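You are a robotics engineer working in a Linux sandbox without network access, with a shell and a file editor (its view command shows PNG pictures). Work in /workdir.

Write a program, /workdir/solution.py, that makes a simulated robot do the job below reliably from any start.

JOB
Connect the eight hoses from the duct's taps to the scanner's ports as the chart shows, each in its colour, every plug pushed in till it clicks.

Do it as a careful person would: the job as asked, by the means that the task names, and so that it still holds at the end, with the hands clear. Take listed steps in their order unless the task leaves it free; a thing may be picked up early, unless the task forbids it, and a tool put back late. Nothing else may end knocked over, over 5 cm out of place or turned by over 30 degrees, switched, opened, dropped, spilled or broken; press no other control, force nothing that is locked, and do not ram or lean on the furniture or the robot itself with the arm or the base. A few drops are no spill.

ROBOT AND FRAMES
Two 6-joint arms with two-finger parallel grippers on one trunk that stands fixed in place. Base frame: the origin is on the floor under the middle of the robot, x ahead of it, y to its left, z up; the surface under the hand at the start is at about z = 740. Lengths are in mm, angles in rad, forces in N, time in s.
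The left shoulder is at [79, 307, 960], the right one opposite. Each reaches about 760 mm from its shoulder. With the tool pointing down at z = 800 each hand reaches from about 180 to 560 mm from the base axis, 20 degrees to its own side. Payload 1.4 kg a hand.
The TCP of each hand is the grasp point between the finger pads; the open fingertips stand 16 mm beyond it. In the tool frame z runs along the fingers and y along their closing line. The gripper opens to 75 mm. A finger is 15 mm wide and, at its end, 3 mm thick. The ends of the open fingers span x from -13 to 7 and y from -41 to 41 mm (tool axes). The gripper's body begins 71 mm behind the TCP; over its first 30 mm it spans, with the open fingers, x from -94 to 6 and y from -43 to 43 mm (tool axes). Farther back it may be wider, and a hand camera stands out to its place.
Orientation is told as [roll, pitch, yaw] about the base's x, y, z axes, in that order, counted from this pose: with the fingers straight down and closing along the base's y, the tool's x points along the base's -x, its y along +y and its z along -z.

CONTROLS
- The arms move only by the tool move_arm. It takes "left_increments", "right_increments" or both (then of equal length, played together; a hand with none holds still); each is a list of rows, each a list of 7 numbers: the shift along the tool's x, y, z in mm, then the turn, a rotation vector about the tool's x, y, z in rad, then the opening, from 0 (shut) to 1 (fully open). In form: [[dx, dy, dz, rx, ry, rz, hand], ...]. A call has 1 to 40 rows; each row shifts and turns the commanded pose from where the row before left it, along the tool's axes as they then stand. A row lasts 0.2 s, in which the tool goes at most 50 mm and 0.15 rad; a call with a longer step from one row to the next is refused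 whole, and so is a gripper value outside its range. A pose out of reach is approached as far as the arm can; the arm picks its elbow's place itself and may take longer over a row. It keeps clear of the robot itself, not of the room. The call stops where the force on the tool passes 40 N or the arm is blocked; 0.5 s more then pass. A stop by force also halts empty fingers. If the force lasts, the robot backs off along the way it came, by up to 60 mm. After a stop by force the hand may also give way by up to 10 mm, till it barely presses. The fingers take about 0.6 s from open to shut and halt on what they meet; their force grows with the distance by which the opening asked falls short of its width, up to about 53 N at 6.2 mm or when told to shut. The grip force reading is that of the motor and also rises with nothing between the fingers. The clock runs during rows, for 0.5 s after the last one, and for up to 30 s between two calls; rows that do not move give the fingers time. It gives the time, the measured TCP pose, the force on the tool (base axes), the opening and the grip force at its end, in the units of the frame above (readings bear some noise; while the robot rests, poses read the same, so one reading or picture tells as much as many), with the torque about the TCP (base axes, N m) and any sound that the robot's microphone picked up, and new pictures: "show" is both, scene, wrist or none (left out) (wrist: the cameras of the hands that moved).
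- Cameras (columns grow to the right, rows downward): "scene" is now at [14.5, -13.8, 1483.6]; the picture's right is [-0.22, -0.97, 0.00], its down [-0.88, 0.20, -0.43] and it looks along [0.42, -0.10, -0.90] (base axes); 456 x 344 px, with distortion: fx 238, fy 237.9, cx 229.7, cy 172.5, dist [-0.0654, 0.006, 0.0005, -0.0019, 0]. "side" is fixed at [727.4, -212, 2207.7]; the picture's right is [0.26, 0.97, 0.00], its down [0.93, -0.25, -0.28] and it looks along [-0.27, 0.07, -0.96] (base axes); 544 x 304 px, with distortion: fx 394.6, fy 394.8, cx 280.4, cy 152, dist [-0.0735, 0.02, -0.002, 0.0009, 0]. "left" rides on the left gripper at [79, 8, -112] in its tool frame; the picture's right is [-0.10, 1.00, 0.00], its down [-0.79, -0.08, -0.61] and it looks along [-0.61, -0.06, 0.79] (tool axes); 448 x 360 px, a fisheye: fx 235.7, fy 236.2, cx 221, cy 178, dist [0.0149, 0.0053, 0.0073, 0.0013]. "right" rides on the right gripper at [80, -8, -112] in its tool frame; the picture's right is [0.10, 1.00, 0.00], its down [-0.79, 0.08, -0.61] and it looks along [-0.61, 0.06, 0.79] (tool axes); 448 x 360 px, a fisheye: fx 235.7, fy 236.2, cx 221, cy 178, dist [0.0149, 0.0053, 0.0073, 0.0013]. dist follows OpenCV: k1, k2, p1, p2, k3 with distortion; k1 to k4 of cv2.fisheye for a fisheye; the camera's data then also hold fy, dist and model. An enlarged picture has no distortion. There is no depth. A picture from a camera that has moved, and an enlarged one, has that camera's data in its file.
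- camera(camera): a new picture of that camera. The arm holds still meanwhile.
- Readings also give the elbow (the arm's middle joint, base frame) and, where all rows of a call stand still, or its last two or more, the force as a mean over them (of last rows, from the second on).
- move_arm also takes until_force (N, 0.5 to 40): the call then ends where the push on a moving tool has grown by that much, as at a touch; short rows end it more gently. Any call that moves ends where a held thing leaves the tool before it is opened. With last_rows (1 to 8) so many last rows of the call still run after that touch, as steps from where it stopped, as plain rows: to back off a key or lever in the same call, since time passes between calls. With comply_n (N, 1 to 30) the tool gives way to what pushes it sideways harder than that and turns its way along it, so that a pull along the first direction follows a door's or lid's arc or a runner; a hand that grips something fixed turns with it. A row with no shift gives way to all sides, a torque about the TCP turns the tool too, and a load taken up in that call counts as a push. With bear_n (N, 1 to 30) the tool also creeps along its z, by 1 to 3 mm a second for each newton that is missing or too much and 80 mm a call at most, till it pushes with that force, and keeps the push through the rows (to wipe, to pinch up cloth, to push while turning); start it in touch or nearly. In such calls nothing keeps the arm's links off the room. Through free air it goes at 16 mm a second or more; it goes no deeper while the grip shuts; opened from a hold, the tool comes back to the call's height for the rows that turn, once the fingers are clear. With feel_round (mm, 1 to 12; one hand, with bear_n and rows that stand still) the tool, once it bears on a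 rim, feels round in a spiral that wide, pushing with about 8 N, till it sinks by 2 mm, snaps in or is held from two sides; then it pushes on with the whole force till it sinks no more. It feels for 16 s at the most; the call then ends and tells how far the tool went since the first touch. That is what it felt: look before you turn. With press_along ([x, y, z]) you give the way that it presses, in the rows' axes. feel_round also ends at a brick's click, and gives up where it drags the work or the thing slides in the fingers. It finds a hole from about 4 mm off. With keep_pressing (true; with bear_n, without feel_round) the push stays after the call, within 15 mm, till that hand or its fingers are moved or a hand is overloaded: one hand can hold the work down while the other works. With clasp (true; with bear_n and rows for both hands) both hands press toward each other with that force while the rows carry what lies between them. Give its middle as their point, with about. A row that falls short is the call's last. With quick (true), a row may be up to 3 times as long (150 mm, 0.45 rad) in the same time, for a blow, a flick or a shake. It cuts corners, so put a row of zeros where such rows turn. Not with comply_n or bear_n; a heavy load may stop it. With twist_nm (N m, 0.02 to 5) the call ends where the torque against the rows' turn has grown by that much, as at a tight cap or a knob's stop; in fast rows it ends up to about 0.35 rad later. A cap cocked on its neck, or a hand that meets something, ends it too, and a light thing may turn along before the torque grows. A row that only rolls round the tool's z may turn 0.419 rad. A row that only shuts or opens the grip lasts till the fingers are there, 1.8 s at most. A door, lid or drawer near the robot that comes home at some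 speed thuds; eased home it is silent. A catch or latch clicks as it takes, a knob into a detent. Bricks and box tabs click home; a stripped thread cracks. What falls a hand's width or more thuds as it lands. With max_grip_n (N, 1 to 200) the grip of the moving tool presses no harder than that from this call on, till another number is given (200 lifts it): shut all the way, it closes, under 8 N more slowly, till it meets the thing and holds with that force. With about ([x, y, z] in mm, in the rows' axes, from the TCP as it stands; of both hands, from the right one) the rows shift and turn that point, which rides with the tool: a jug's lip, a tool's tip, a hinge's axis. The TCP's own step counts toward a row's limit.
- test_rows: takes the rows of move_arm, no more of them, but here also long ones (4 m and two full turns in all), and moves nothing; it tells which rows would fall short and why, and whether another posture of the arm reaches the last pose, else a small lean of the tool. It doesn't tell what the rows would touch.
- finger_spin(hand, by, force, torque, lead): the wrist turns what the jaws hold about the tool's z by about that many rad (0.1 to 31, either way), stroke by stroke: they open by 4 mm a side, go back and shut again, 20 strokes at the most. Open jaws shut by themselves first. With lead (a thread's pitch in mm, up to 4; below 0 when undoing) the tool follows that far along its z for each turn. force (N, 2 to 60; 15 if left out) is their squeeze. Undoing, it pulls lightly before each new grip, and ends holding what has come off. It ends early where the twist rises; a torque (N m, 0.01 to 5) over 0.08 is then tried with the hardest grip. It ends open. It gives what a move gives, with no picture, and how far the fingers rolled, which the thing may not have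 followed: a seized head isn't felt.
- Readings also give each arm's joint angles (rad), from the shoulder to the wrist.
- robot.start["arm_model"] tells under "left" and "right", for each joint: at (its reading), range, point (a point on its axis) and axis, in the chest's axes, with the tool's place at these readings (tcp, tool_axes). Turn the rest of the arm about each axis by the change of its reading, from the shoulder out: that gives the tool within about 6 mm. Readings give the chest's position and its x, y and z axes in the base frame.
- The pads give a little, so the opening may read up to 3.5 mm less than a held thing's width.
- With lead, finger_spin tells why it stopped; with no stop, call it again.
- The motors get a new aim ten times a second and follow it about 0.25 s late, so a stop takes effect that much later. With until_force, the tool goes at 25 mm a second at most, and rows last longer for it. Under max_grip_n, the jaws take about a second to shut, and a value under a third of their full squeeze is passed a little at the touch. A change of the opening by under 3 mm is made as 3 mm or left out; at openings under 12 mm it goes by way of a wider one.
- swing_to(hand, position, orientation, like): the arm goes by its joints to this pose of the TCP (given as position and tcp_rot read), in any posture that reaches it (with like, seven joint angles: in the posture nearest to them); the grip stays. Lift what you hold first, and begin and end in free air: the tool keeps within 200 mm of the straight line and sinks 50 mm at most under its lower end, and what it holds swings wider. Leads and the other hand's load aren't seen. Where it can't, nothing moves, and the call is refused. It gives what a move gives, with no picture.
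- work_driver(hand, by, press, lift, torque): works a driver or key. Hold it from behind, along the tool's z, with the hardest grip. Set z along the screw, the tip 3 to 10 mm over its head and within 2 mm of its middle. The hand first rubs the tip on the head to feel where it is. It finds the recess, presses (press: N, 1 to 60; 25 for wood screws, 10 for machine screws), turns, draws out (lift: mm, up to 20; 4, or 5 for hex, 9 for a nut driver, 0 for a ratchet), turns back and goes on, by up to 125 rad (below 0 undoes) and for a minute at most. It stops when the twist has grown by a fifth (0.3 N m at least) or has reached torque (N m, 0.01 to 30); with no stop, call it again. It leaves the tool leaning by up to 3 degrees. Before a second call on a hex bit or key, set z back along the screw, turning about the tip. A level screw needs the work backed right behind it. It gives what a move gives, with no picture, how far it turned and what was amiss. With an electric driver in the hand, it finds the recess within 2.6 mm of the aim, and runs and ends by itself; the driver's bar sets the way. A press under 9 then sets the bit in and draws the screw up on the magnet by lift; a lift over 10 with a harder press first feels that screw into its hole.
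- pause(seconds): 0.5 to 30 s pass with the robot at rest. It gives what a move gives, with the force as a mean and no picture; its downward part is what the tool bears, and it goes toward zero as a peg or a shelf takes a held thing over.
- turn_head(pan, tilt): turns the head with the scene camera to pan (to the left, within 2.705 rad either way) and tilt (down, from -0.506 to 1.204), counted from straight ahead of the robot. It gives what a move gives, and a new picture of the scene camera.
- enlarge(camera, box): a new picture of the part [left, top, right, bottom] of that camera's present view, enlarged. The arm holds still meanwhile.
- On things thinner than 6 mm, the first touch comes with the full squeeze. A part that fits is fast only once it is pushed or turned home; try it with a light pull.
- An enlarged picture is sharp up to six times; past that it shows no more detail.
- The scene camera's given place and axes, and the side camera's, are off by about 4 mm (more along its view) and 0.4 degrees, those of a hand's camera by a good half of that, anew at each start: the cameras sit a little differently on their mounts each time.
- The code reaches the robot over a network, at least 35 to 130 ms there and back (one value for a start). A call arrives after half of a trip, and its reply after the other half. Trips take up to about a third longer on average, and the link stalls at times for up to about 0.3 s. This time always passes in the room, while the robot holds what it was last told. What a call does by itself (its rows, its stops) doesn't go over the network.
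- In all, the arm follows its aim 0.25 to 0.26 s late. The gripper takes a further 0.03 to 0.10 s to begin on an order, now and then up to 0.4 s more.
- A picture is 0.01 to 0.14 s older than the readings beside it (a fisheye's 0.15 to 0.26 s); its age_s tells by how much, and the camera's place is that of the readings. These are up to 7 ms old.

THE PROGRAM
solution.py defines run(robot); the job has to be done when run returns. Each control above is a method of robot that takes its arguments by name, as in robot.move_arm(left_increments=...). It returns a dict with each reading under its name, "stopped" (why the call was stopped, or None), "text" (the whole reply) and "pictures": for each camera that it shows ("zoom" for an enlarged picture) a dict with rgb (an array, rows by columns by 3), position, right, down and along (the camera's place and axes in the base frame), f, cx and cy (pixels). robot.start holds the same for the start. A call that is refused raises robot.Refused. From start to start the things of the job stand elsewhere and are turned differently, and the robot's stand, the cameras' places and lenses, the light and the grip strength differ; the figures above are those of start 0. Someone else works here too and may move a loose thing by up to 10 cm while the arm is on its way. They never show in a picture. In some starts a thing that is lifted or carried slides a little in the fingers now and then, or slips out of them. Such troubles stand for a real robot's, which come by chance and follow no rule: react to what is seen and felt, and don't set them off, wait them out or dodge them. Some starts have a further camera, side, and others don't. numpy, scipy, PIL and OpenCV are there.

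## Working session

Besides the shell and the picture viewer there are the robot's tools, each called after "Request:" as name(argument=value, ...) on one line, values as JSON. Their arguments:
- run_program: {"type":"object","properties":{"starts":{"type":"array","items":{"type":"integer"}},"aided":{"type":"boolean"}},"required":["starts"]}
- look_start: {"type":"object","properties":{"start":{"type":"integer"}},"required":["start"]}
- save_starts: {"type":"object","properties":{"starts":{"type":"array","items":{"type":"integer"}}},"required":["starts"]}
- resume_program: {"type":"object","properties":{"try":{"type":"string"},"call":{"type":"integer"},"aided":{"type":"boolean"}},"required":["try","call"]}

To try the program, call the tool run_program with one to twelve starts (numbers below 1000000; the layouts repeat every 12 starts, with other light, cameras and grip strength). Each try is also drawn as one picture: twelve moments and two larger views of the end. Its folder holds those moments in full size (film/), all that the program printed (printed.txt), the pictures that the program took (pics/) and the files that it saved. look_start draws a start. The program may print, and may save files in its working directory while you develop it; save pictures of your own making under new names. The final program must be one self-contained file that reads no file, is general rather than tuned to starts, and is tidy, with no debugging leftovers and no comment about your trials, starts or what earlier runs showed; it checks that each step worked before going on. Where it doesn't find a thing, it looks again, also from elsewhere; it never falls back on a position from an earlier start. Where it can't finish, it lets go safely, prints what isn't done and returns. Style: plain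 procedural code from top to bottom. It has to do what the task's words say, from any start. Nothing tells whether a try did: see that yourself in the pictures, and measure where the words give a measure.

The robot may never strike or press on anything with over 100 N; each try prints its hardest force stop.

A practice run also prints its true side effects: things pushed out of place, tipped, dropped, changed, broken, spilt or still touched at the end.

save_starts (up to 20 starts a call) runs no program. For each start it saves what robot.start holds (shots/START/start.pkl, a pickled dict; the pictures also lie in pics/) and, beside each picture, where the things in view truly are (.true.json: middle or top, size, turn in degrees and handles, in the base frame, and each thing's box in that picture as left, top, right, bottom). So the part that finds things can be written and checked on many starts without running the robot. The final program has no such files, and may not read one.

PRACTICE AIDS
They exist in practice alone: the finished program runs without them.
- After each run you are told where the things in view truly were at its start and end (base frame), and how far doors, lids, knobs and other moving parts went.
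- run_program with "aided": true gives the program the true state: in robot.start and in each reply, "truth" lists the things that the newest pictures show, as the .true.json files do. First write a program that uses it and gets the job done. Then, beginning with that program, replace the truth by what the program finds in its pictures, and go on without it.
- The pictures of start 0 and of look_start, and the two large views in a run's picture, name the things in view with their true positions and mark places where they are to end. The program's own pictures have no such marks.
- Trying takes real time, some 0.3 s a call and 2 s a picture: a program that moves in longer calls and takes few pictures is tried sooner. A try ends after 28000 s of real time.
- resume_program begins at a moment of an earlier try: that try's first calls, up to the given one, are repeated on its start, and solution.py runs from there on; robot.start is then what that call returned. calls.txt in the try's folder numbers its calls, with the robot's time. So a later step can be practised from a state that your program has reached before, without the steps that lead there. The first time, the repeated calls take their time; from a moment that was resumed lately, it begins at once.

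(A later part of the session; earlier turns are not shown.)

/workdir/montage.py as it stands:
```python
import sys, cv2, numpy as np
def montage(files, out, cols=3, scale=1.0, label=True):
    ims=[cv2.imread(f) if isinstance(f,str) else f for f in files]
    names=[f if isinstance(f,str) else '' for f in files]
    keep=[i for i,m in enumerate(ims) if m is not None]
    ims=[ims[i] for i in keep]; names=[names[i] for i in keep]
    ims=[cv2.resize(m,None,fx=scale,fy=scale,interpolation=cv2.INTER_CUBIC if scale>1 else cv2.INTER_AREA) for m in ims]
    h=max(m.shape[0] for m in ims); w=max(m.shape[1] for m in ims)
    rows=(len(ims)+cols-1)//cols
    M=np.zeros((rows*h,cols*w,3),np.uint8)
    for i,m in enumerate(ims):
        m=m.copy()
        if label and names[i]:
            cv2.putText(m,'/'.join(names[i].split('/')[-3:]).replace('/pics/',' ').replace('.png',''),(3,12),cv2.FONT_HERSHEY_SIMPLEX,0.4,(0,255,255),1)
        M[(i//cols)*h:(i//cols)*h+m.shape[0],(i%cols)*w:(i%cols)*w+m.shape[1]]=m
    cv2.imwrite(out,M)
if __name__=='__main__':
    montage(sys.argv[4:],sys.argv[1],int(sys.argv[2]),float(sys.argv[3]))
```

```bash
cd /workdir && grep "RES\|!!" runs/026_start3/out.txt | cut -c12-150; grep held runs/026_start3/out.txt | grep -v watch | awk 'NR%8==1' | cut -c1-120
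```

```text
 RES l D 5 ahead -5.9 left 0.7 h 4.3 skew -19 cam 29 -> depth 3.0 left 1.3
 RES l D 3 ahead -6.1 left 1.3 h 4.8 skew -20 cam 14 -> depth 4.4 left 1.3
 RES l D 2 ahead -4.7 left -1.3 h 6.3 skew -19 cam 19 -> depth -0.5 left -0.4
 RES l D 2 ahead -5.2 left 2.0 h 8.6 skew -20 cam 8 -> None
 RES l D no line up
 RES r 2 3 ahead -7.8 left -0.1 h 6.4 skew 3 cam 42 -> depth 7.4 left -0.1
 RES r 2 4 ahead -6.3 left 1.6 h 6.6 skew 1 cam 42 -> depth 7.3 left -0.1
 RES r 2 4 ahead -6.4 left -2.0 h 6.4 skew 3 cam 42 -> depth 7.1 left -0.2
 RES r 2 4 ahead -6.3 left 2.5 h 7.3 skew 2 cam 42 -> depth 0.2 left 2.1
 RES r 2 3 ahead -5.7 left -1.9 h 7.9 skew 3 cam 42 -> depth 0.3 left -2.3
 RES l C no line up
 RES l C no line up
 RES l C no line up
 RES l C no line up
 RES l C no line up
 RES r 4 4 ahead -7.5 left -0.0 h 5.5 skew 8 cam 40 -> depth 7.8 left -0.4
 RES r 4 2 ahead -7.9 left 0.7 h 7.3 skew 6 cam 42 -> depth 7.5 left -0.5
 RES r 4 4 ahead -6.9 left -1.9 h 7.4 skew 7 cam 42 -> depth 7.1 left -0.4
 RES r 4 4 ahead -6.6 left 2.5 h 7.1 skew 7 cam 40 -> depth -1.6 left 3.2
 RES r 4 3 ahead -8.1 left -2.1 h 7.2 skew 6 cam 37 -> depth 2.6 left -0.4
 RES l B no line up
 RES l B no line up
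 RES l B no line up
 RES l B no line up
 RES l B no line up
 RES r 1 3 ahead -6.8 left -0.5 h 5.6 skew -3 cam 22 -> depth 7.1 left 0.2
 RES r 1 2 ahead -8.6 left 0.9 h 7.0 skew -3 cam 24 -> depth 6.7 left 0.1
 RES r 1 3 ahead -6.7 left -0.7 h 8.3 skew -3 cam 22 -> depth 7.2 left 0.2
 RES r 1 3 ahead -6.8 left 1.8 h 7.0 skew -2 cam 21 -> depth 7.2 left 0.3
 RES r 1 4 ahead -6.3 left -2.3 h 8.0 skew -3 cam 22 -> depth -0.3 left -2.2
 RES l A no line up
 RES l A no line up
 RES l A 3 ahead -5.6 left -1.2 h 6.7 skew -2 cam 17 -> depth 3.9 left 0.5
 RES l A no line up
 RES l A no line up
 RES r 3 2 ahead -8.3 left -0.3 h 6.3 skew 6 cam 21 -> depth 7.5 left -1.2
 RES r 3 3 ahead -7.9 left 1.8 h 7.3 skew 5 cam 21 -> depth -0.7 left 3.9
 RES r 3 2 ahead -8.4 left -1.6 h 7.1 skew 6 cam 23 -> depth 7.1 left -1.0
 RES r 3 4 ahead -7.9 left 2.8 h 8.9 skew 5 cam 21 -> depth -0.7 left 2.8
 RES r 3 3 ahead -7.6 left -2.1 h 7.6 skew 5 cam 20 -> depth 7.9 left -0.9
  47   66.3 held l [555. -45. 939.] pin 4.0 y -0.1 dep 13.7 th 56.9 side -2.0 roll 1 mis 0.10 q 0.90 w 14.3
 135  174.1 held r [385.  10. 853.] pin 5.9 y 0.4 dep 13.2 th 54.1 side -0.8 roll -28 mis 0.06 q 0.87 w 13.0
 209  260.8 held r [386. -75. 850.] pin 5.9 y 0.5 dep 13.2 th 54.7 side -0.6 roll -29 mis 0.06 q 0.87 w 13.0
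 285  355.2 held l [554.  32. 935.] pin 4.3 y -0.5 dep 16.9 th 71.3 side 0.4 roll 25 mis 0.07 q 0.85 w 12.4
 363  451.8 held l [557.  70. 932.] pin 5.0 y -0.4 dep 17.2 th 71.1 side 0.5 roll 25 mis 0.07 q 0.82 w 12.4
```

```bash
cd /workdir && ls runs | tail -3 && sed -n 1,75p runs/026_start3/out.txt | grep -v track | cut -c1-135; cd runs/026_start3; python3 ../../montage.py /workdir/tmp/m.png 5 0.65 $(ls *.jpg | sed -n '1p;6,19p')
```

```text
024_start8
025_start0
026_start3
  47   66.3 held l [555. -45. 939.] pin 4.0 y -0.1 dep 13.7 th 56.9 side -2.0 roll 1 mis 0.10 q 0.90 w 14.3
  48   66.3 find l D s 0.99 ahead -10.0 left 4.2 h 62.9 view -6.5 3.0 lean 1.8 off [ 3.  -7.7  3.7] [-1.7 -1.2 -1.4]
  50   70.0 watch l D s 0.94 ahead -7.8 left -1.7 h 23.3 view -3.7 -2.6 lean 1.2 held [16.3 -0.9 27.1]
  52   71.7 watch l D s 0.83 ahead -6.9 left -2.3 h 6.0 view -4.9 -3.9 lean 2.3 held [16.  -0.8 27. ]
  53   72.9   nudge 4 11.9 got [ 0.7  0.5  4.6 -7.6 17.4 -3.8]
  54   72.9 watch l D s 0.83 ahead -5.5 left 1.8 h 4.6 view -5.0 0.2 lean 2.4 held [15.8 -0.9 27.6]
  55   74.1   nudge 4 -9.2 got [-0.2  1.2 -1.5  0.5 -6.9  0.1]
  56   74.1 watch l D s 0.82 ahead -6.0 left 1.0 h 4.7 view -5.2 -0.6 lean 2.5 held [16.1 -1.1 27. ]
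  57   75.3   nudge 4 -5.3 got [-0.1  0.8 -0.4  0.2 -3.7 -0.6]
  58   75.3 watch l D s 0.82 ahead -5.9 left 0.7 h 4.3 view -5.1 -0.9 lean 2.7 held [16.2 -1.1 27. ]
  58   75.3 TRY l D ahead -5.9 left 0.7 h 4.3 skew -19 cam 29
  60   80.0 watch l D s 0.89 ahead -2.6 left 1.3 h -2.4 view -3.3 0.1 lean 7.9 held [16.6 -0.9 26.1]
  60   80.0 RES l D 5 ahead -5.9 left 0.7 h 4.3 skew -19 cam 29 -> depth 3.0 left 1.3
  62   82.2 held l [555. -49. 915.] pin 3.7 y -0.3 dep 13.9 th 62.9 side -1.1 roll 0 mis 0.13 q 0.87 w 14.3
  63   82.2 find l D s 0.98 ahead -11.0 left 1.4 h 37.3 view -6.8 -0.3 lean 10.1 off [ 3.1 -7.1  5. ] [-1.7 -1.1 -1.2]
  65   86.1 watch l D s 0.86 ahead -7.7 left -2.2 h 21.4 view -3.8 -3.3 lean 2.7 held [17.3 -0.6 25. ]
  66   87.7   move l [545. -37. 887.] err [ 1.6 -0.7  8.9] [-0.4 -0.8 -0.2] sag [-3  0  5 -6  2  2] F [0.0, 0.5, -0.5]
  67   87.7 watch l D s 0.83 ahead -5.3 left 0.6 h 17.0 view -2.7 -0.2 lean 0.7 held [17.1 -0.6 24.9]
  69   89.1 watch l D s 0.67 ahead -6.1 left 1.3 h 4.8 view -5.4 -0.5 lean 1.9 held [17.1 -0.8 25. ]
  69   89.1 TRY l D ahead -6.1 left 1.3 h 4.8 skew -20 cam 14
  71   93.9 watch l D s 0.73 ahead -2.3 left 1.3 h -4.1 view -3.3 0.1 lean 1.3 held [16.5 -0.8 26.2]
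  71   93.9 RES l D 3 ahead -6.1 left 1.3 h 4.8 skew -20 cam 14 -> depth 4.4 left 1.3
  73   96.1 held l [554. -48. 920.] pin 4.2 y -0.2 dep 14.1 th 60.9 side 0.3 roll 0 mis 0.15 q 0.89 w 13.6
  74   96.1 find l D s 0.97 ahead -9.2 left 1.6 h 41.2 view -5.0 0.6 lean 2.8 off [ 3.  -7.   5.5] [-1.6 -1.2 -1.4]
  75   99.6   move l [543. -38. 903.] err [ 1.8 -1.  12. ] [-0.6 -1.4  0. ] sag [-2  5 -5  2  1  4] F [0.9, -0.5, 0.7]
  76   99.6 watch l D s 0.95 ahead -6.3 left -2.7 h 35.8 view -1.0 -2.7 lean 0.6 held [16.8 -0.4 25.9]
  78  101.5 watch l D s 0.75 ahead -4.7 left -1.3 h 6.3 view -3.0 -2.4 lean 1.9 held [16.6 -0.2 26.2]
  78  101.5 TRY l D ahead -4.7 left -1.3 h 6.3 skew -19 cam 19
  80  106.3 watch l D s 0.75 ahead -1.1 left -0.4 h 0.6 view -0.8 -0.7 lean 5.7 held [17.1 -0.3 24.9]
  80  106.3 RES l D 2 ahead -4.7 left -1.3 h 6.3 skew -19 cam 19 -> depth -0.5 left -0.4
  82  108.7 held l [557. -50. 925.] pin 4.0 y -0.2 dep 13.8 th 65.9 side 0.1 roll 1 mis 0.12 q 0.83 w 13.6
  83  108.7 find l D s 0.97 ahead -8.5 left -0.5 h 47.4 view -3.5 -1.1 lean 7.3 off [ 4.  -6.1  5.2] [-1.8 -1.2 -1.5]
  84  112.6   move l [544. -37. 901.] err [ 2.3 -0.6  9.2] [-0.6 -0.6  0.1] sag [-4  2  0 -5  4  0] F [0.5, -0.1, 0.8]
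  85  112.6 watch l D s 0.89 ahead -6.7 left -0.4 h 32.3 view -2.4 -1.0 lean 1.1 held [17.5 -0.3 24.1]
  87  114.4 watch l D s 0.66 ahead -5.2 left 2.0 h 8.6 view -4.2 0.6 lean 1.5 held [17.8 -0.1 24.2]
  87  114.4 TRY l D ahead -5.2 left 2.0 h 8.6 skew -20 cam 8
  89  119.3 watch l D s 0.10 ahead -2.6 left 1.1 h -5.0 view -3.7 -0.4 lean 3.7 held [17.9 -0.1 23.9]
  89  119.3 RES l D 2 ahead -5.2 left 2.0 h 8.6 skew -20 cam 8 -> None
  91  121.5 held l [556. -51. 919.] pin 4.7 y -0.3 dep 16.7 th 71.6 side 0.6 roll 24 mis 0.14 q 0.86 w 12.1
  92  121.5 find l D s 0.96 ahead -8.5 left 1.1 h 41.2 view -4.2 0.2 lean 9.2 off [ 2.8 -7.3  5.5] [-1.6 -1.3 -1.7]
  93  125.7   move l [541. -36. 900.] err [ 2.  -0.8  9.6] [-0.6 -1.   0. ] sag [-3 -3 -3 -3  3  2] F [-0.5, -0.3, 0.2]
  94  125.7 watch l D s 0.81 ahead -7.7 left -1.6 h 32.4 view -2.8 -2.5 lean 1.0 held [17.6  0.2 24.1]
  96  127.5 watch l D s -0.00 ahead -7.7 left -4.1 h 9.7 view -4.5 -5.5 lean 3.3 held [17.5 -0.3 24.1]
  96  127.5 RES l D no line up
  98  129.8 held r [385.   3. 864.] pin 5.6 y 0.1 dep 12.9 th 53.7 side -0.9 roll -27 mis 0.06 q 0.85 w 13.0
  99  129.8 find r 2 s 0.98 ahead -26.1 left -6.1 h 52.4 view -11.5 -8.0 lean 5.0 off [ 0.8 11.6  6.8] [ 3.4  0.8 -1.2]
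 101  133.7 watch r 2 s 0.97 ahead -11.3 left 0.4 h 23.7 view -2.9 -0.7 lean 1.6 held [17.2 -0.6 28.8]
 103  135.5 watch r 2 s 0.97 ahead -7.6 left 0.9 h 7.4 view -4.6 0.8 lean 2.2 held [17.1 -0.  28.5]
 104  136.7   nudge 4 -4.8 got [-3.6  2.6 -0.1 -0.4 -0.6  0.8]
 105  136.7 watch r 2 s 0.97 ahead -7.8 left -0.1 h 6.4 view -5.2 -0.1 lean 2.4 held [17.1 -0.  28.5]
 105  136.7 TRY r 2 ahead -7.8 left -0.1 h 6.4 skew 3 cam 42
 107  141.3 watch r 2 s 0.96 ahead -1.4 left -0.1 h -6.4 view -4.1 0.5 lean 3.0 held [17.3 -0.2 28.8]
 107  141.3 RES r 2 3 ahead -7.8 left -0.1 h 6.4 skew 3 cam 42 -> depth 7.4 left -0.1
```

View /workdir/tmp/m.png

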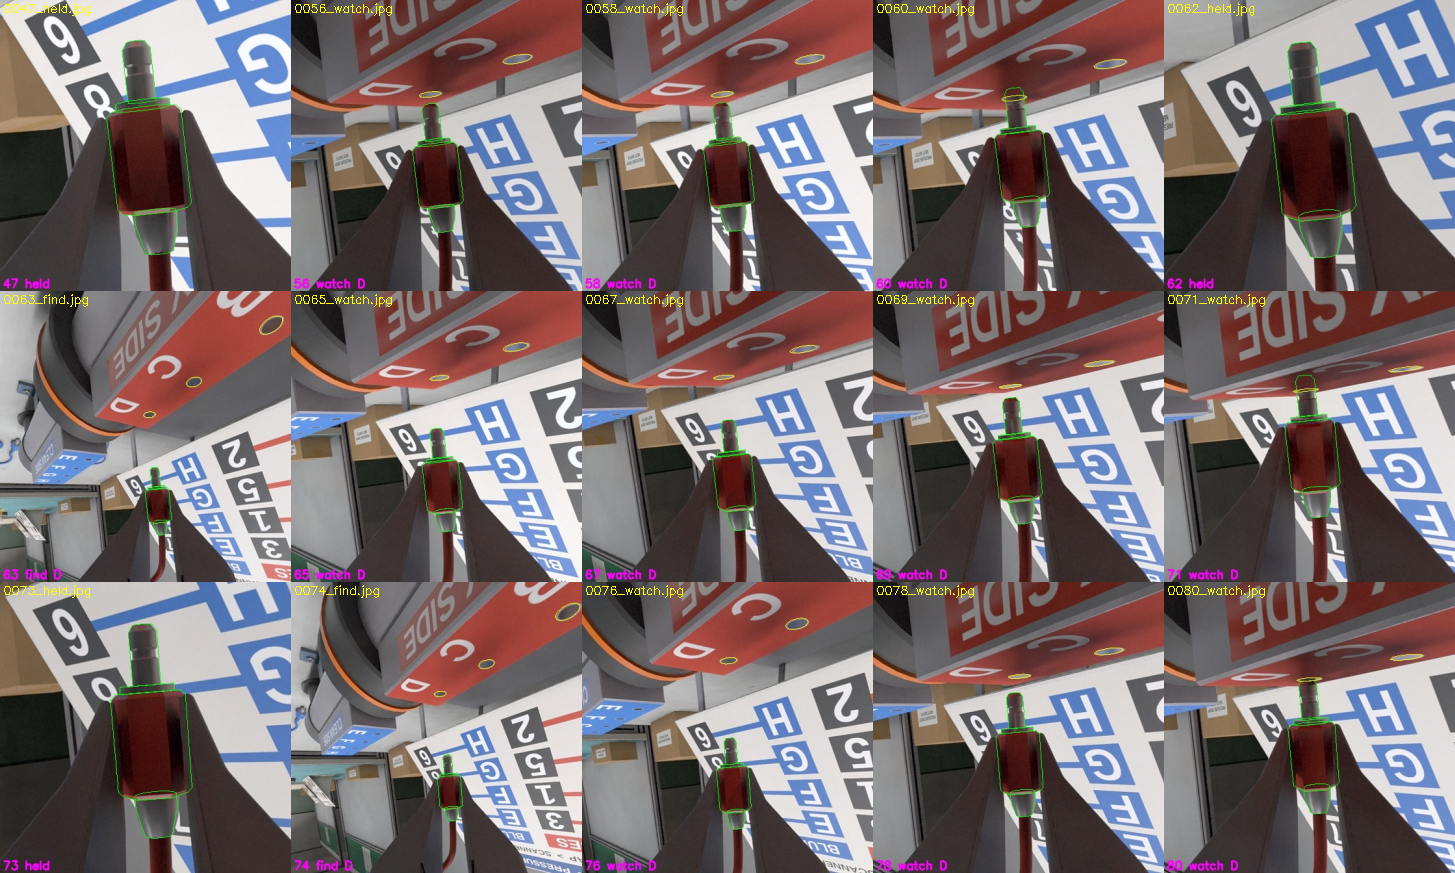

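```bash
cd /workdir; ls; wc -l src/*.py; cat src/p1_geom.py src/p2_motion.py
```

```text
dev
montage.py
pics
runs
shots
solution.py
src
start0
tmp
   63 src/dev.py
  134 src/p1_geom.py
  280 src/p2_motion.py
  142 src/p3_rig.py
  188 src/p4_plugs.py
   72 src/p5_plates.py
  139 src/p6_grips.py
  124 src/p7_table.py
  201 src/p8_insert.py
   60 src/p9_main.py
 1403 total
"""Connects the eight test hoses from the duct's taps to the scanner's ports.

The head camera finds the rig and reads the chart. One hand picks a hose up by a plug, the other
takes the plug that hangs down, and each hand aims its plug by its own camera and pushes it home.
Lengths are in mm, angles in rad unless a name or comment says degrees.
"""
import itertools

import cv2
import numpy as np
from scipy.optimize import linear_sum_assignment
from scipy.spatial.transform import Rotation

SIDE = {"left": 1, "right": -1}
OTHER = {"left": "right", "right": "left"}
UP = np.array([0.0, 0.0, 1.0])
TABLE = 740.0

# The rig, in its own frame: origin on the table under the middle of the port row, x toward the duct.
PORTS = {str(i + 1): np.array([0.0, 147.0 - 42 * i, 40.0]) for i in range(8)}
TAPS = {name: np.array([168.0, y, 108.0])
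        for name, y in zip("ABCDEFGH", (175, 135, 95, 55, -55, -95, -135, -175))}
HOLES = {**PORTS, **TAPS}
# The flat tops that hold the holes: the holes' names and the bounds in x and y.
PLATES = {"scanner": ("12345678", (-42, 16, -171, 171)),
          "red": ("ABCD", (138.5, 178, 39, 191)),
          "blue": ("EFGH", (138.5, 178, -191, -39))}


# ---------------------------------------------------------------- geometry

def unit(v):
    v = np.asarray(v, float)
    return v / np.linalg.norm(v)


def turn(vector):
    """Rotation matrix of a rotation vector."""
    return cv2.Rodrigues(np.asarray(vector, float))[0]


def turn_vector(matrix):
    return Rotation.from_matrix(matrix).as_rotvec()


def turn_onto(a, b):
    """The smallest rotation that takes direction a to direction b."""
    axis = np.cross(a, b)
    return turn(axis / max(np.linalg.norm(axis), 1e-9) * np.arctan2(np.linalg.norm(axis), np.dot(a, b)))


def angle_between(a, b):
    """In degrees."""
    return np.degrees(np.arctan2(np.linalg.norm(np.cross(a, b)), np.dot(a, b)))


def level(degrees):
    """The horizontal direction with this bearing."""
    return np.array([np.cos(np.radians(degrees)), np.sin(np.radians(degrees)), 0.0])


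def tool_axes(heading, tilt):
    """Tool axes with the fingers leaning by tilt toward heading (degrees); the camera is on the other side."""
    return turn(UP * np.radians(heading)) @ turn([0, -np.radians(tilt), 0]) @ np.diag([-1.0, 1.0, -1.0])


def camera_axes(pic):
    return np.array([pic["right"], pic["down"], pic["along"]], float).T


def project(pic, points):
    """Pixels at which a picture shows these points."""
    c = (np.asarray(points, float) - np.asarray(pic["position"], float)) @ camera_axes(pic)
    k = pic.get("dist")
    if pic.get("model") == "fisheye":
        r = np.maximum(np.hypot(c[..., 0], c[..., 1]), 1e-9)
        t = np.arctan2(r, c[..., 2])
        scale = t * (1 + k[0] * t**2 + k[1] * t**4 + k[2] * t**6 + k[3] * t**8) / r
        x, y = c[..., 0] * scale, c[..., 1] * scale
    else:
        depth = np.maximum(c[..., 2], 1e-3)
        x, y = c[..., 0] / depth, c[..., 1] / depth
        if k is not None:
            r2 = np.minimum(x * x + y * y, 3.0)
            radial = 1 + k[0] * r2 + k[1] * r2**2 + k[4] * r2**3
            x, y = (x * radial + 2 * k[2] * x * y + k[3] * (r2 + 2 * x * x),
                    y * radial + 2 * k[3] * x * y + k[2] * (r2 + 2 * y * y))
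    return np.stack([pic["f"] * x + pic["cx"], pic.get("fy", pic["f"]) * y + pic["cy"]], -1)


def sight_line(pic, pixel):
    """Direction in which an enlarged (undistorted) picture looks at this pixel."""
    x, y = (pixel[0] - pic["cx"]) / pic["f"], (pixel[1] - pic["cy"]) / pic.get("fy", pic["f"])
    return unit(camera_axes(pic) @ [x, y, 1.0])


def sample(image, pixels):
    """The image's values at these pixels (rows by columns by 2); zero outside."""
    pixels = np.clip(pixels, -9999, 9999).astype(np.float32)
    return cv2.remap(image.astype(np.float32), pixels[..., 0], pixels[..., 1], cv2.INTER_LINEAR)


def grid(bounds, step, z):
    """Points of a level plane; rows run along x and columns along y."""
    x, y = np.meshgrid(np.arange(bounds[0], bounds[1] + step / 2, step),
                       np.arange(bounds[2], bounds[3] + step / 2, step), indexing="ij")
    return np.stack([x, y, np.full_like(x, z, dtype=float)], -1)


def placed(frame, points):
    """Points given in a frame (origin, axes), in the base frame."""
    return frame[0] + np.asarray(points, float) @ frame[1].T


def solve(residuals, x, scale, pull, rounds=10):
    """Gauss-Newton from x. Residuals well over scale count for little; pull draws x toward zero."""
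    for _ in range(rounds):
        here = residuals(x)
        slopes = np.array([(residuals(x + d) - here) / 0.02 for d in np.eye(len(x)) * 0.02])
        weighted = slopes / (1 + (here / scale)**2) / len(here)
        step = np.linalg.solve(weighted @ slopes.T + pull**2 * np.eye(len(x)), weighted @ here + pull**2 * x)
        x = x - step / max(abs(step).max(), 1)
        if abs(step).max() < 0.01:
            break
    return x


def blur(image, sigma):
    return cv2.GaussianBlur(image, (0, 0), sigma)


def disc(diameter):
    return cv2.getStructuringElement(cv2.MORPH_ELLIPSE, (diameter, diameter))


# ---------------------------------------------------------------- the arms

# Joints, in this order: bearing, shoulder, elbow bend, wrist pitch, wrist yaw, roll.
LOW = np.array([-2.5, -1.53, 0.15, -1.53, -1.53, -2.05])
HIGH = np.array([2.5, 2.05, 2.81, 1.53, 1.53, 2.05])
UPPER_ARM, FOREARM, WRIST_LINK, WRIST_TO_TCP = 263.9, 252.1, 74.0, np.array([44.0, 0.0, 166.3])
STIFFNESS = np.array([80.0, 80.0, 80.0, 10.0, 10.0, 10.0])          # N m per rad
FRICTION = np.array([0.0045, 0.009, 0.008, 0.010, 0.006, 0.006])    # lead at which a joint starts to move

LINK = {}     # the robot and its newest readings
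STATE = {}    # what the program has commanded and found out


class Trouble(Exception):
    """A step has failed."""


def call(control, **arguments):
    reply = getattr(LINK["robot"], control)(**arguments)
    dev_call(control, arguments, reply)  # DEV
    if "left_position" in reply:
        LINK["readings"] = reply
    return reply


def reading(hand, name):
    return LINK["readings"][f"{hand}_{name}"]


def pose(hand):
    """The measured place and axes of the tool."""
    axes = Rotation.from_euler("xyz", reading(hand, "tcp_rot")).as_matrix() @ np.diag([-1.0, 1.0, -1.0])
    return np.array(reading(hand, "position"), float), axes


def arm_base(hand):
    return np.array([60.0, 300.0 * SIDE[hand], 960.0])


def arm_pose(hand, q):
    """The tool's place and axes at these joint angles."""
    ahead = level(np.degrees(q[0]))
    pitch = q[1] + q[2] + q[3] + 0.24
    upper, fore, link, normal = (np.sin(a) * ahead + np.cos(a) * UP
                                 for a in (q[1], q[1] + q[2], pitch, pitch - np.pi / 2))
    z = np.cos(q[4]) * link + np.sin(q[4]) * np.array([-ahead[1], ahead[0], 0.0])
    x = -turn(-z * q[5]) @ normal
    axes = np.column_stack([x, np.cross(z, x), z])
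    wrist = arm_base(hand) + 20 * ahead + UPPER_ARM * upper + FOREARM * fore + WRIST_LINK * link
    return wrist + axes @ WRIST_TO_TCP, axes


def arm_joints(hand, position, axes):
    """The joint angles for a tool pose; out of reach, the elbow comes out straight."""
    wrist = position - axes @ WRIST_TO_TCP - arm_base(hand)
    bearing = np.arctan2(wrist[1], wrist[0])
    ahead = level(np.degrees(bearing))
    z = axes[:, 2]
    pitch = np.arctan2(z @ ahead, z[2]) % (2 * np.pi)
    out, high = wrist @ ahead - 20 - WRIST_LINK * np.sin(pitch), wrist[2] - WRIST_LINK * np.cos(pitch)
    bend = np.arccos(np.clip((out**2 + high**2 - UPPER_ARM**2 - FOREARM**2) / (2 * UPPER_ARM * FOREARM), -1, 1))
    shoulder = np.arctan2(out, high) - np.arctan2(FOREARM * np.sin(bend), UPPER_ARM + FOREARM * np.cos(bend))
    normal = np.sin(pitch) * UP - np.cos(pitch) * ahead
    yaw = np.arcsin(np.clip(z[1] * ahead[0] - z[0] * ahead[1], -1, 1))
    roll = np.arctan2(-normal @ axes[:, 1], -normal @ axes[:, 0])
    return np.array([bearing, shoulder, bend, pitch - shoulder - bend - 0.24, yaw, roll])


def joints(hand):
    return arm_joints(hand, *pose(hand))


def slack(hand, position, axes):
    """How far the nearest joint is from its limit in this pose; below zero it is out of reach."""
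    q = arm_joints(hand, position, axes)
    return min((q - LOW).min(), (HIGH - q).min())


def jacobian(hand, q, point):
    """How a point that rides with the tool moves, in mm per rad of each joint (3 by 6)."""
    position, axes = arm_pose(hand, q)
    local = axes.T @ (point - position)
    return np.column_stack([(placed(arm_pose(hand, q + d), local) - point) / 1e-4 for d in np.eye(6) * 1e-4])


def play(aims, **options):
    """Leads the commanded joints of one or both hands through lists of aims, one row each if they are near."""
    poses = {hand: [arm_pose(hand, STATE["aim"][hand])] for hand in aims}
    for k in range(len(next(iter(aims.values())))):
        before = {hand: aims[hand][k - 1] if k else STATE["aim"][hand] for hand in aims}
        parts = 1
        for hand in aims:
            (p0, r0), (p1, r1) = poses[hand][-1], arm_pose(hand, aims[hand][k])
            size = max(np.linalg.norm(p1 - p0) / 42, np.linalg.norm(turn_vector(r0.T @ r1)) / 0.13)
            parts = max(parts, int(np.ceil(size / (3 if options.get("quick") else 1))))
        for hand in aims:
            poses[hand] += [arm_pose(hand, q) for q in np.linspace(before[hand], aims[hand][k], parts + 1)[1:]]
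    rows = {hand: [[*map(float, r0.T @ (p1 - p0)), *map(float, turn_vector(r0.T @ r1)), STATE["opening"][hand]]
                   for (p0, r0), (p1, r1) in zip(poses[hand], poses[hand][1:])] for hand in aims}
    for first in range(0, len(next(iter(rows.values()))), 40):
        reply = call("move_arm", **{f"{hand}_increments": rows[hand][first:first + 40] for hand in aims}, **options)
        if reply["stopped"]:
            break
    if reply["stopped"]:
        STATE["aim"] = {hand: joints(hand) for hand in SIDE}
    else:
        STATE["aim"].update({hand: aims[hand][-1] for hand in aims})
    return reply


def move(goals, speed=170.0, **options):
    """Moves hands straight to their goals (place, axes), each joint's command leading by its friction and sag."""
    if min(slack(hand, *goal) for hand, goal in goals.items()) < 0:
        raise Trouble("a place is out of reach")
    starts = {hand: pose(hand) for hand in goals}
    turns = {hand: turn_vector(starts[hand][1].T @ goals[hand][1]) for hand in goals}
    length = max(max(np.linalg.norm(goals[hand][0] - starts[hand][0]), 300 * np.linalg.norm(turns[hand]))
                 for hand in goals)
    shares = np.linspace(0, 1, int(length / (0.2 * speed)) + 2)
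    aims, begins, ways = {}, {}, {}
    for hand, (position, axes) in starts.items():
        path = np.array([arm_joints(hand, position + s * (goals[hand][0] - position), axes @ turn(s * turns[hand]))
                         for s in shares])
        if (path[1:] < LOW).any() or (path[1:] > HIGH).any() or abs(np.diff(path, axis=0)).max() > 0.5:
            path = np.linspace(path[0], path[-1], len(shares))
        way = np.clip(np.diff(path, axis=0) / 0.001, -1, 1)
        aims[hand] = list(np.clip(path[1:] + STATE["sag"][hand] + way * FRICTION, LOW, HIGH))
        aims[hand] += aims[hand][-1:] * 2
        begins[hand], ways[hand] = path[0], way[-1]
    reply = play(aims, **options)
    for hand in goals:
        if not reply["stopped"]:
            note_sag(hand, begins[hand], ways[hand])
        dev_move(hand, goals[hand])  # DEV
    return reply


def note_sag(hand, before, way):
    """Learns from a move by how much the joints rest off their command, friction aside."""
    q = joints(hand)
    lag = STATE["aim"][hand] - q
    sag = STATE["sag"][hand]
    moved = (abs(q - before) > 0.003) & (abs(way) == 1)
    sag = np.where(moved, sag + 0.7 * (lag - way * FRICTION - sag), np.clip(sag, lag - FRICTION, lag + FRICTION))
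    STATE["sag"][hand] = np.clip(sag, -0.03, 0.03)


def grip(hand, opening):
    """Sets the fingers' opening (mm) and returns the width that they come to."""
    STATE["opening"][hand] = opening / 75
    play({hand: [STATE["aim"][hand]]})
    return reading(hand, "grip_width")


def arm_bearing(hand, position):
    """The bearing (degrees) of a place from the arm's base."""
    away = position - arm_base(hand)
    return np.degrees(np.arctan2(away[1], away[0]))


def in_line(hand, position, tilt, roll=0.0):
    """A pose in which the tool leans away from the arm's base by tilt and is rolled clockwise by roll (degrees)."""
    position = np.array(position, float)
    return position, tool_axes(arm_bearing(hand, position), tilt) @ turn(UP * np.radians(roll))


def rise(hand, height):
    """The pose straight above the present one, as near to this height as the arm reaches."""
    position, axes = pose(hand)
    lifts = [lift for lift in np.arange(height - position[2], 0, -10) if slack(hand, position + UP * lift, axes) > 0.05]
    return position + UP * max(lifts, default=0.0), axes


def park(*hands):
    """Takes hands up and out to their sides, out of the head camera's view, and gives them a known command."""
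    homes = {hand: (np.array([250.0, 500.0 * SIDE[hand], 1020.0]), tool_axes(25 * SIDE[hand], 15)) for hand in hands}
    homes = {hand: home for hand, home in homes.items() if np.linalg.norm(home[0] - pose(hand)[0]) > 20}
    lifts = {hand: rise(hand, 1010) for hand in homes if pose(hand)[0][2] < 980}
    for goals in (lifts, homes):
        if goals:
            move(goals, 220)
    for hand, (position, axes) in homes.items():
        angles = Rotation.from_matrix(axes @ np.diag([-1.0, 1.0, -1.0])).as_euler("xyz")
        call("swing_to", hand=hand, position=position.tolist(), orientation=angles.tolist())
        STATE["aim"][hand] = arm_joints(hand, position, axes)
        STATE["sag"][hand] = np.zeros(6)
        log("  parked", hand, np.round(1000 * (STATE["aim"][hand] - joints(hand))))  # DEV


# ---------------------------------------------------------------- taking pictures

def turn_head(pan, tilt):
    STATE["head"] = call("turn_head", pan=float(pan), tilt=float(tilt))["pictures"]["scene"]
    return balanced("scene", STATE["head"])


def balanced(camera, pic):
    """A picture without its camera's colour cast and mounting error."""
    shift = pose(camera)[1] @ STATE["mount error"][camera] if camera in SIDE else 0.0
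    return {**pic, "rgb": pic["rgb"] * STATE["gains"][camera], "position": np.array(pic["position"], float) + shift}


def hand_camera(hand):
    """The hand camera's data where the hand now is, without a picture."""
    position, axes = pose(hand)
    lens, place, mount = STATE["mount"][hand]
    right, down, along = (axes @ mount).T
    return {**lens, "position": position + axes @ (place + STATE["mount error"][hand]),
            "right": right, "down": down, "along": along}


def close_up(camera, points, margin=0.0):
    """An enlarged picture that holds these points with a margin (mm) round them."""
    view = STATE["head"] if camera == "scene" else hand_camera(camera)
    full = np.array(view["rgb"].shape[1::-1], float)
    shape = full / full[0] if camera == "scene" else np.ones(2)
    points = np.reshape(points, (-1, 1, 3)) + margin * np.r_[camera_axes(view).T[:2], -camera_axes(view).T[:2]]
    pixels = np.clip(project(view, points.reshape(-1, 3)), 0, full)
    size = shape * min(max(full[0] / 6, *(np.ptp(pixels, axis=0) / shape)), (full / shape).min())
    corner = np.clip((pixels.min(0) + pixels.max(0) - size) / 2, 0, full - size)
    reply = call("enlarge", camera=camera, box=[int(v) for v in (*corner, *(corner + size))])
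    return balanced(camera, reply["pictures"]["zoom"])


def note_cast(camera, pic):
    """Takes the light parts of a picture, which are mostly table, for grey."""
    pixels = pic["rgb"].reshape(-1, 3).astype(np.float32)
    light = pixels[(pixels.sum(1) >= np.percentile(pixels.sum(1), 50)) & (pixels.max(1) < 250)]
    grey = np.median(light / light.mean(1, keepdims=True), axis=0) if len(light) > 100 else np.ones(3)
    STATE["gains"][camera] = STATE["gains"][camera] / np.clip(grey, 0.8, 1.2).astype(np.float32)


def calibrate(hand):
    """Finds where a hand's camera truly sits from its view of the open fingertips against the table."""
    tool, tip = pose(hand), np.array([5.0, 39.5, 16.0])
    pic = close_up(hand, placed(tool, [tip, tip * (1, -1, 1)]), 19)
    note_cast(hand, pic)
    wedge = np.ones((70, 70), np.float32)
    cv2.fillPoly(wedge, [np.array([[45, 15], [53, 17], [62, 57], [61, 70], [3, 70], [39, 18]])], 0)
    window = tip + grid((-15, 15, -15, 15), 0.2, 0)[..., :2] @ [[-0.82, 0, -0.57], [0, -1, 0]] + (-4, 2, -3)
    across, sums = [], []
    for side in ((1, 1, 1), (1, -1, 1)):
        bright = sample(pic["rgb"].max(axis=2), project(pic, placed(tool, window * side)))
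        dark = np.percentile(bright[bright > 0], 12)
        cell, score = peak(cv2.matchTemplate(np.clip(bright, dark, 1.5 * dark + 20), blur(wedge, 1.5),
                                             cv2.TM_CCOEFF_NORMED))
        if score < 0.6:
            return False
        seen = placed(tool, sample(window, (cell[::-1] + (45, 15))[None, None])[0, 0] * side)
        ray = tool[1].T @ unit(seen - pic["position"])
        across.append(np.eye(3) - np.outer(ray, ray))
        sums.append(across[-1] @ (tip * side))
    error = np.linalg.solve(sum(across), sum(sums)) - STATE["mount"][hand][1]
    log("mount", hand, error, STATE["gains"][hand])  # DEV
    if np.linalg.norm(error) < 10:
        STATE["mount error"][hand] = error
    return np.linalg.norm(error) < 10


def begin(robot):
    """Takes the robot over and calibrates its cameras."""
    LINK.update(robot=robot, readings=robot.start)
    STATE.update({"aim": {}, "sag": {}, "opening": {}, "mount": {}, "mount error": {}, "held": {},
                  "gains": {camera: np.ones(3, np.float32) for camera in ("scene", *SIDE)},
                  "hole offset": {hand: 8 * UP for hand in SIDE}, "done": [], "failed at": []})
    note_cast("scene", robot.start["pictures"]["scene"])
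    for hand in SIDE:
        position, axes = pose(hand)
        pic = robot.start["pictures"][hand]
        STATE["aim"][hand] = joints(hand)
        STATE["sag"][hand] = np.zeros(6)
        STATE["opening"][hand] = 1.0
        STATE["mount"][hand] = (pic, axes.T @ (pic["position"] - position), axes.T @ camera_axes(pic))
        STATE["mount error"][hand] = np.zeros(3)
    hands = list(SIDE)
    for x, y in ((340, 430), (300, 480), (380, 400)):
        if hands:
            move({hand: in_line(hand, (x, y * SIDE[hand], 950), 0) for hand in hands})
        hands = [hand for hand in hands if not calibrate(hand)]
```

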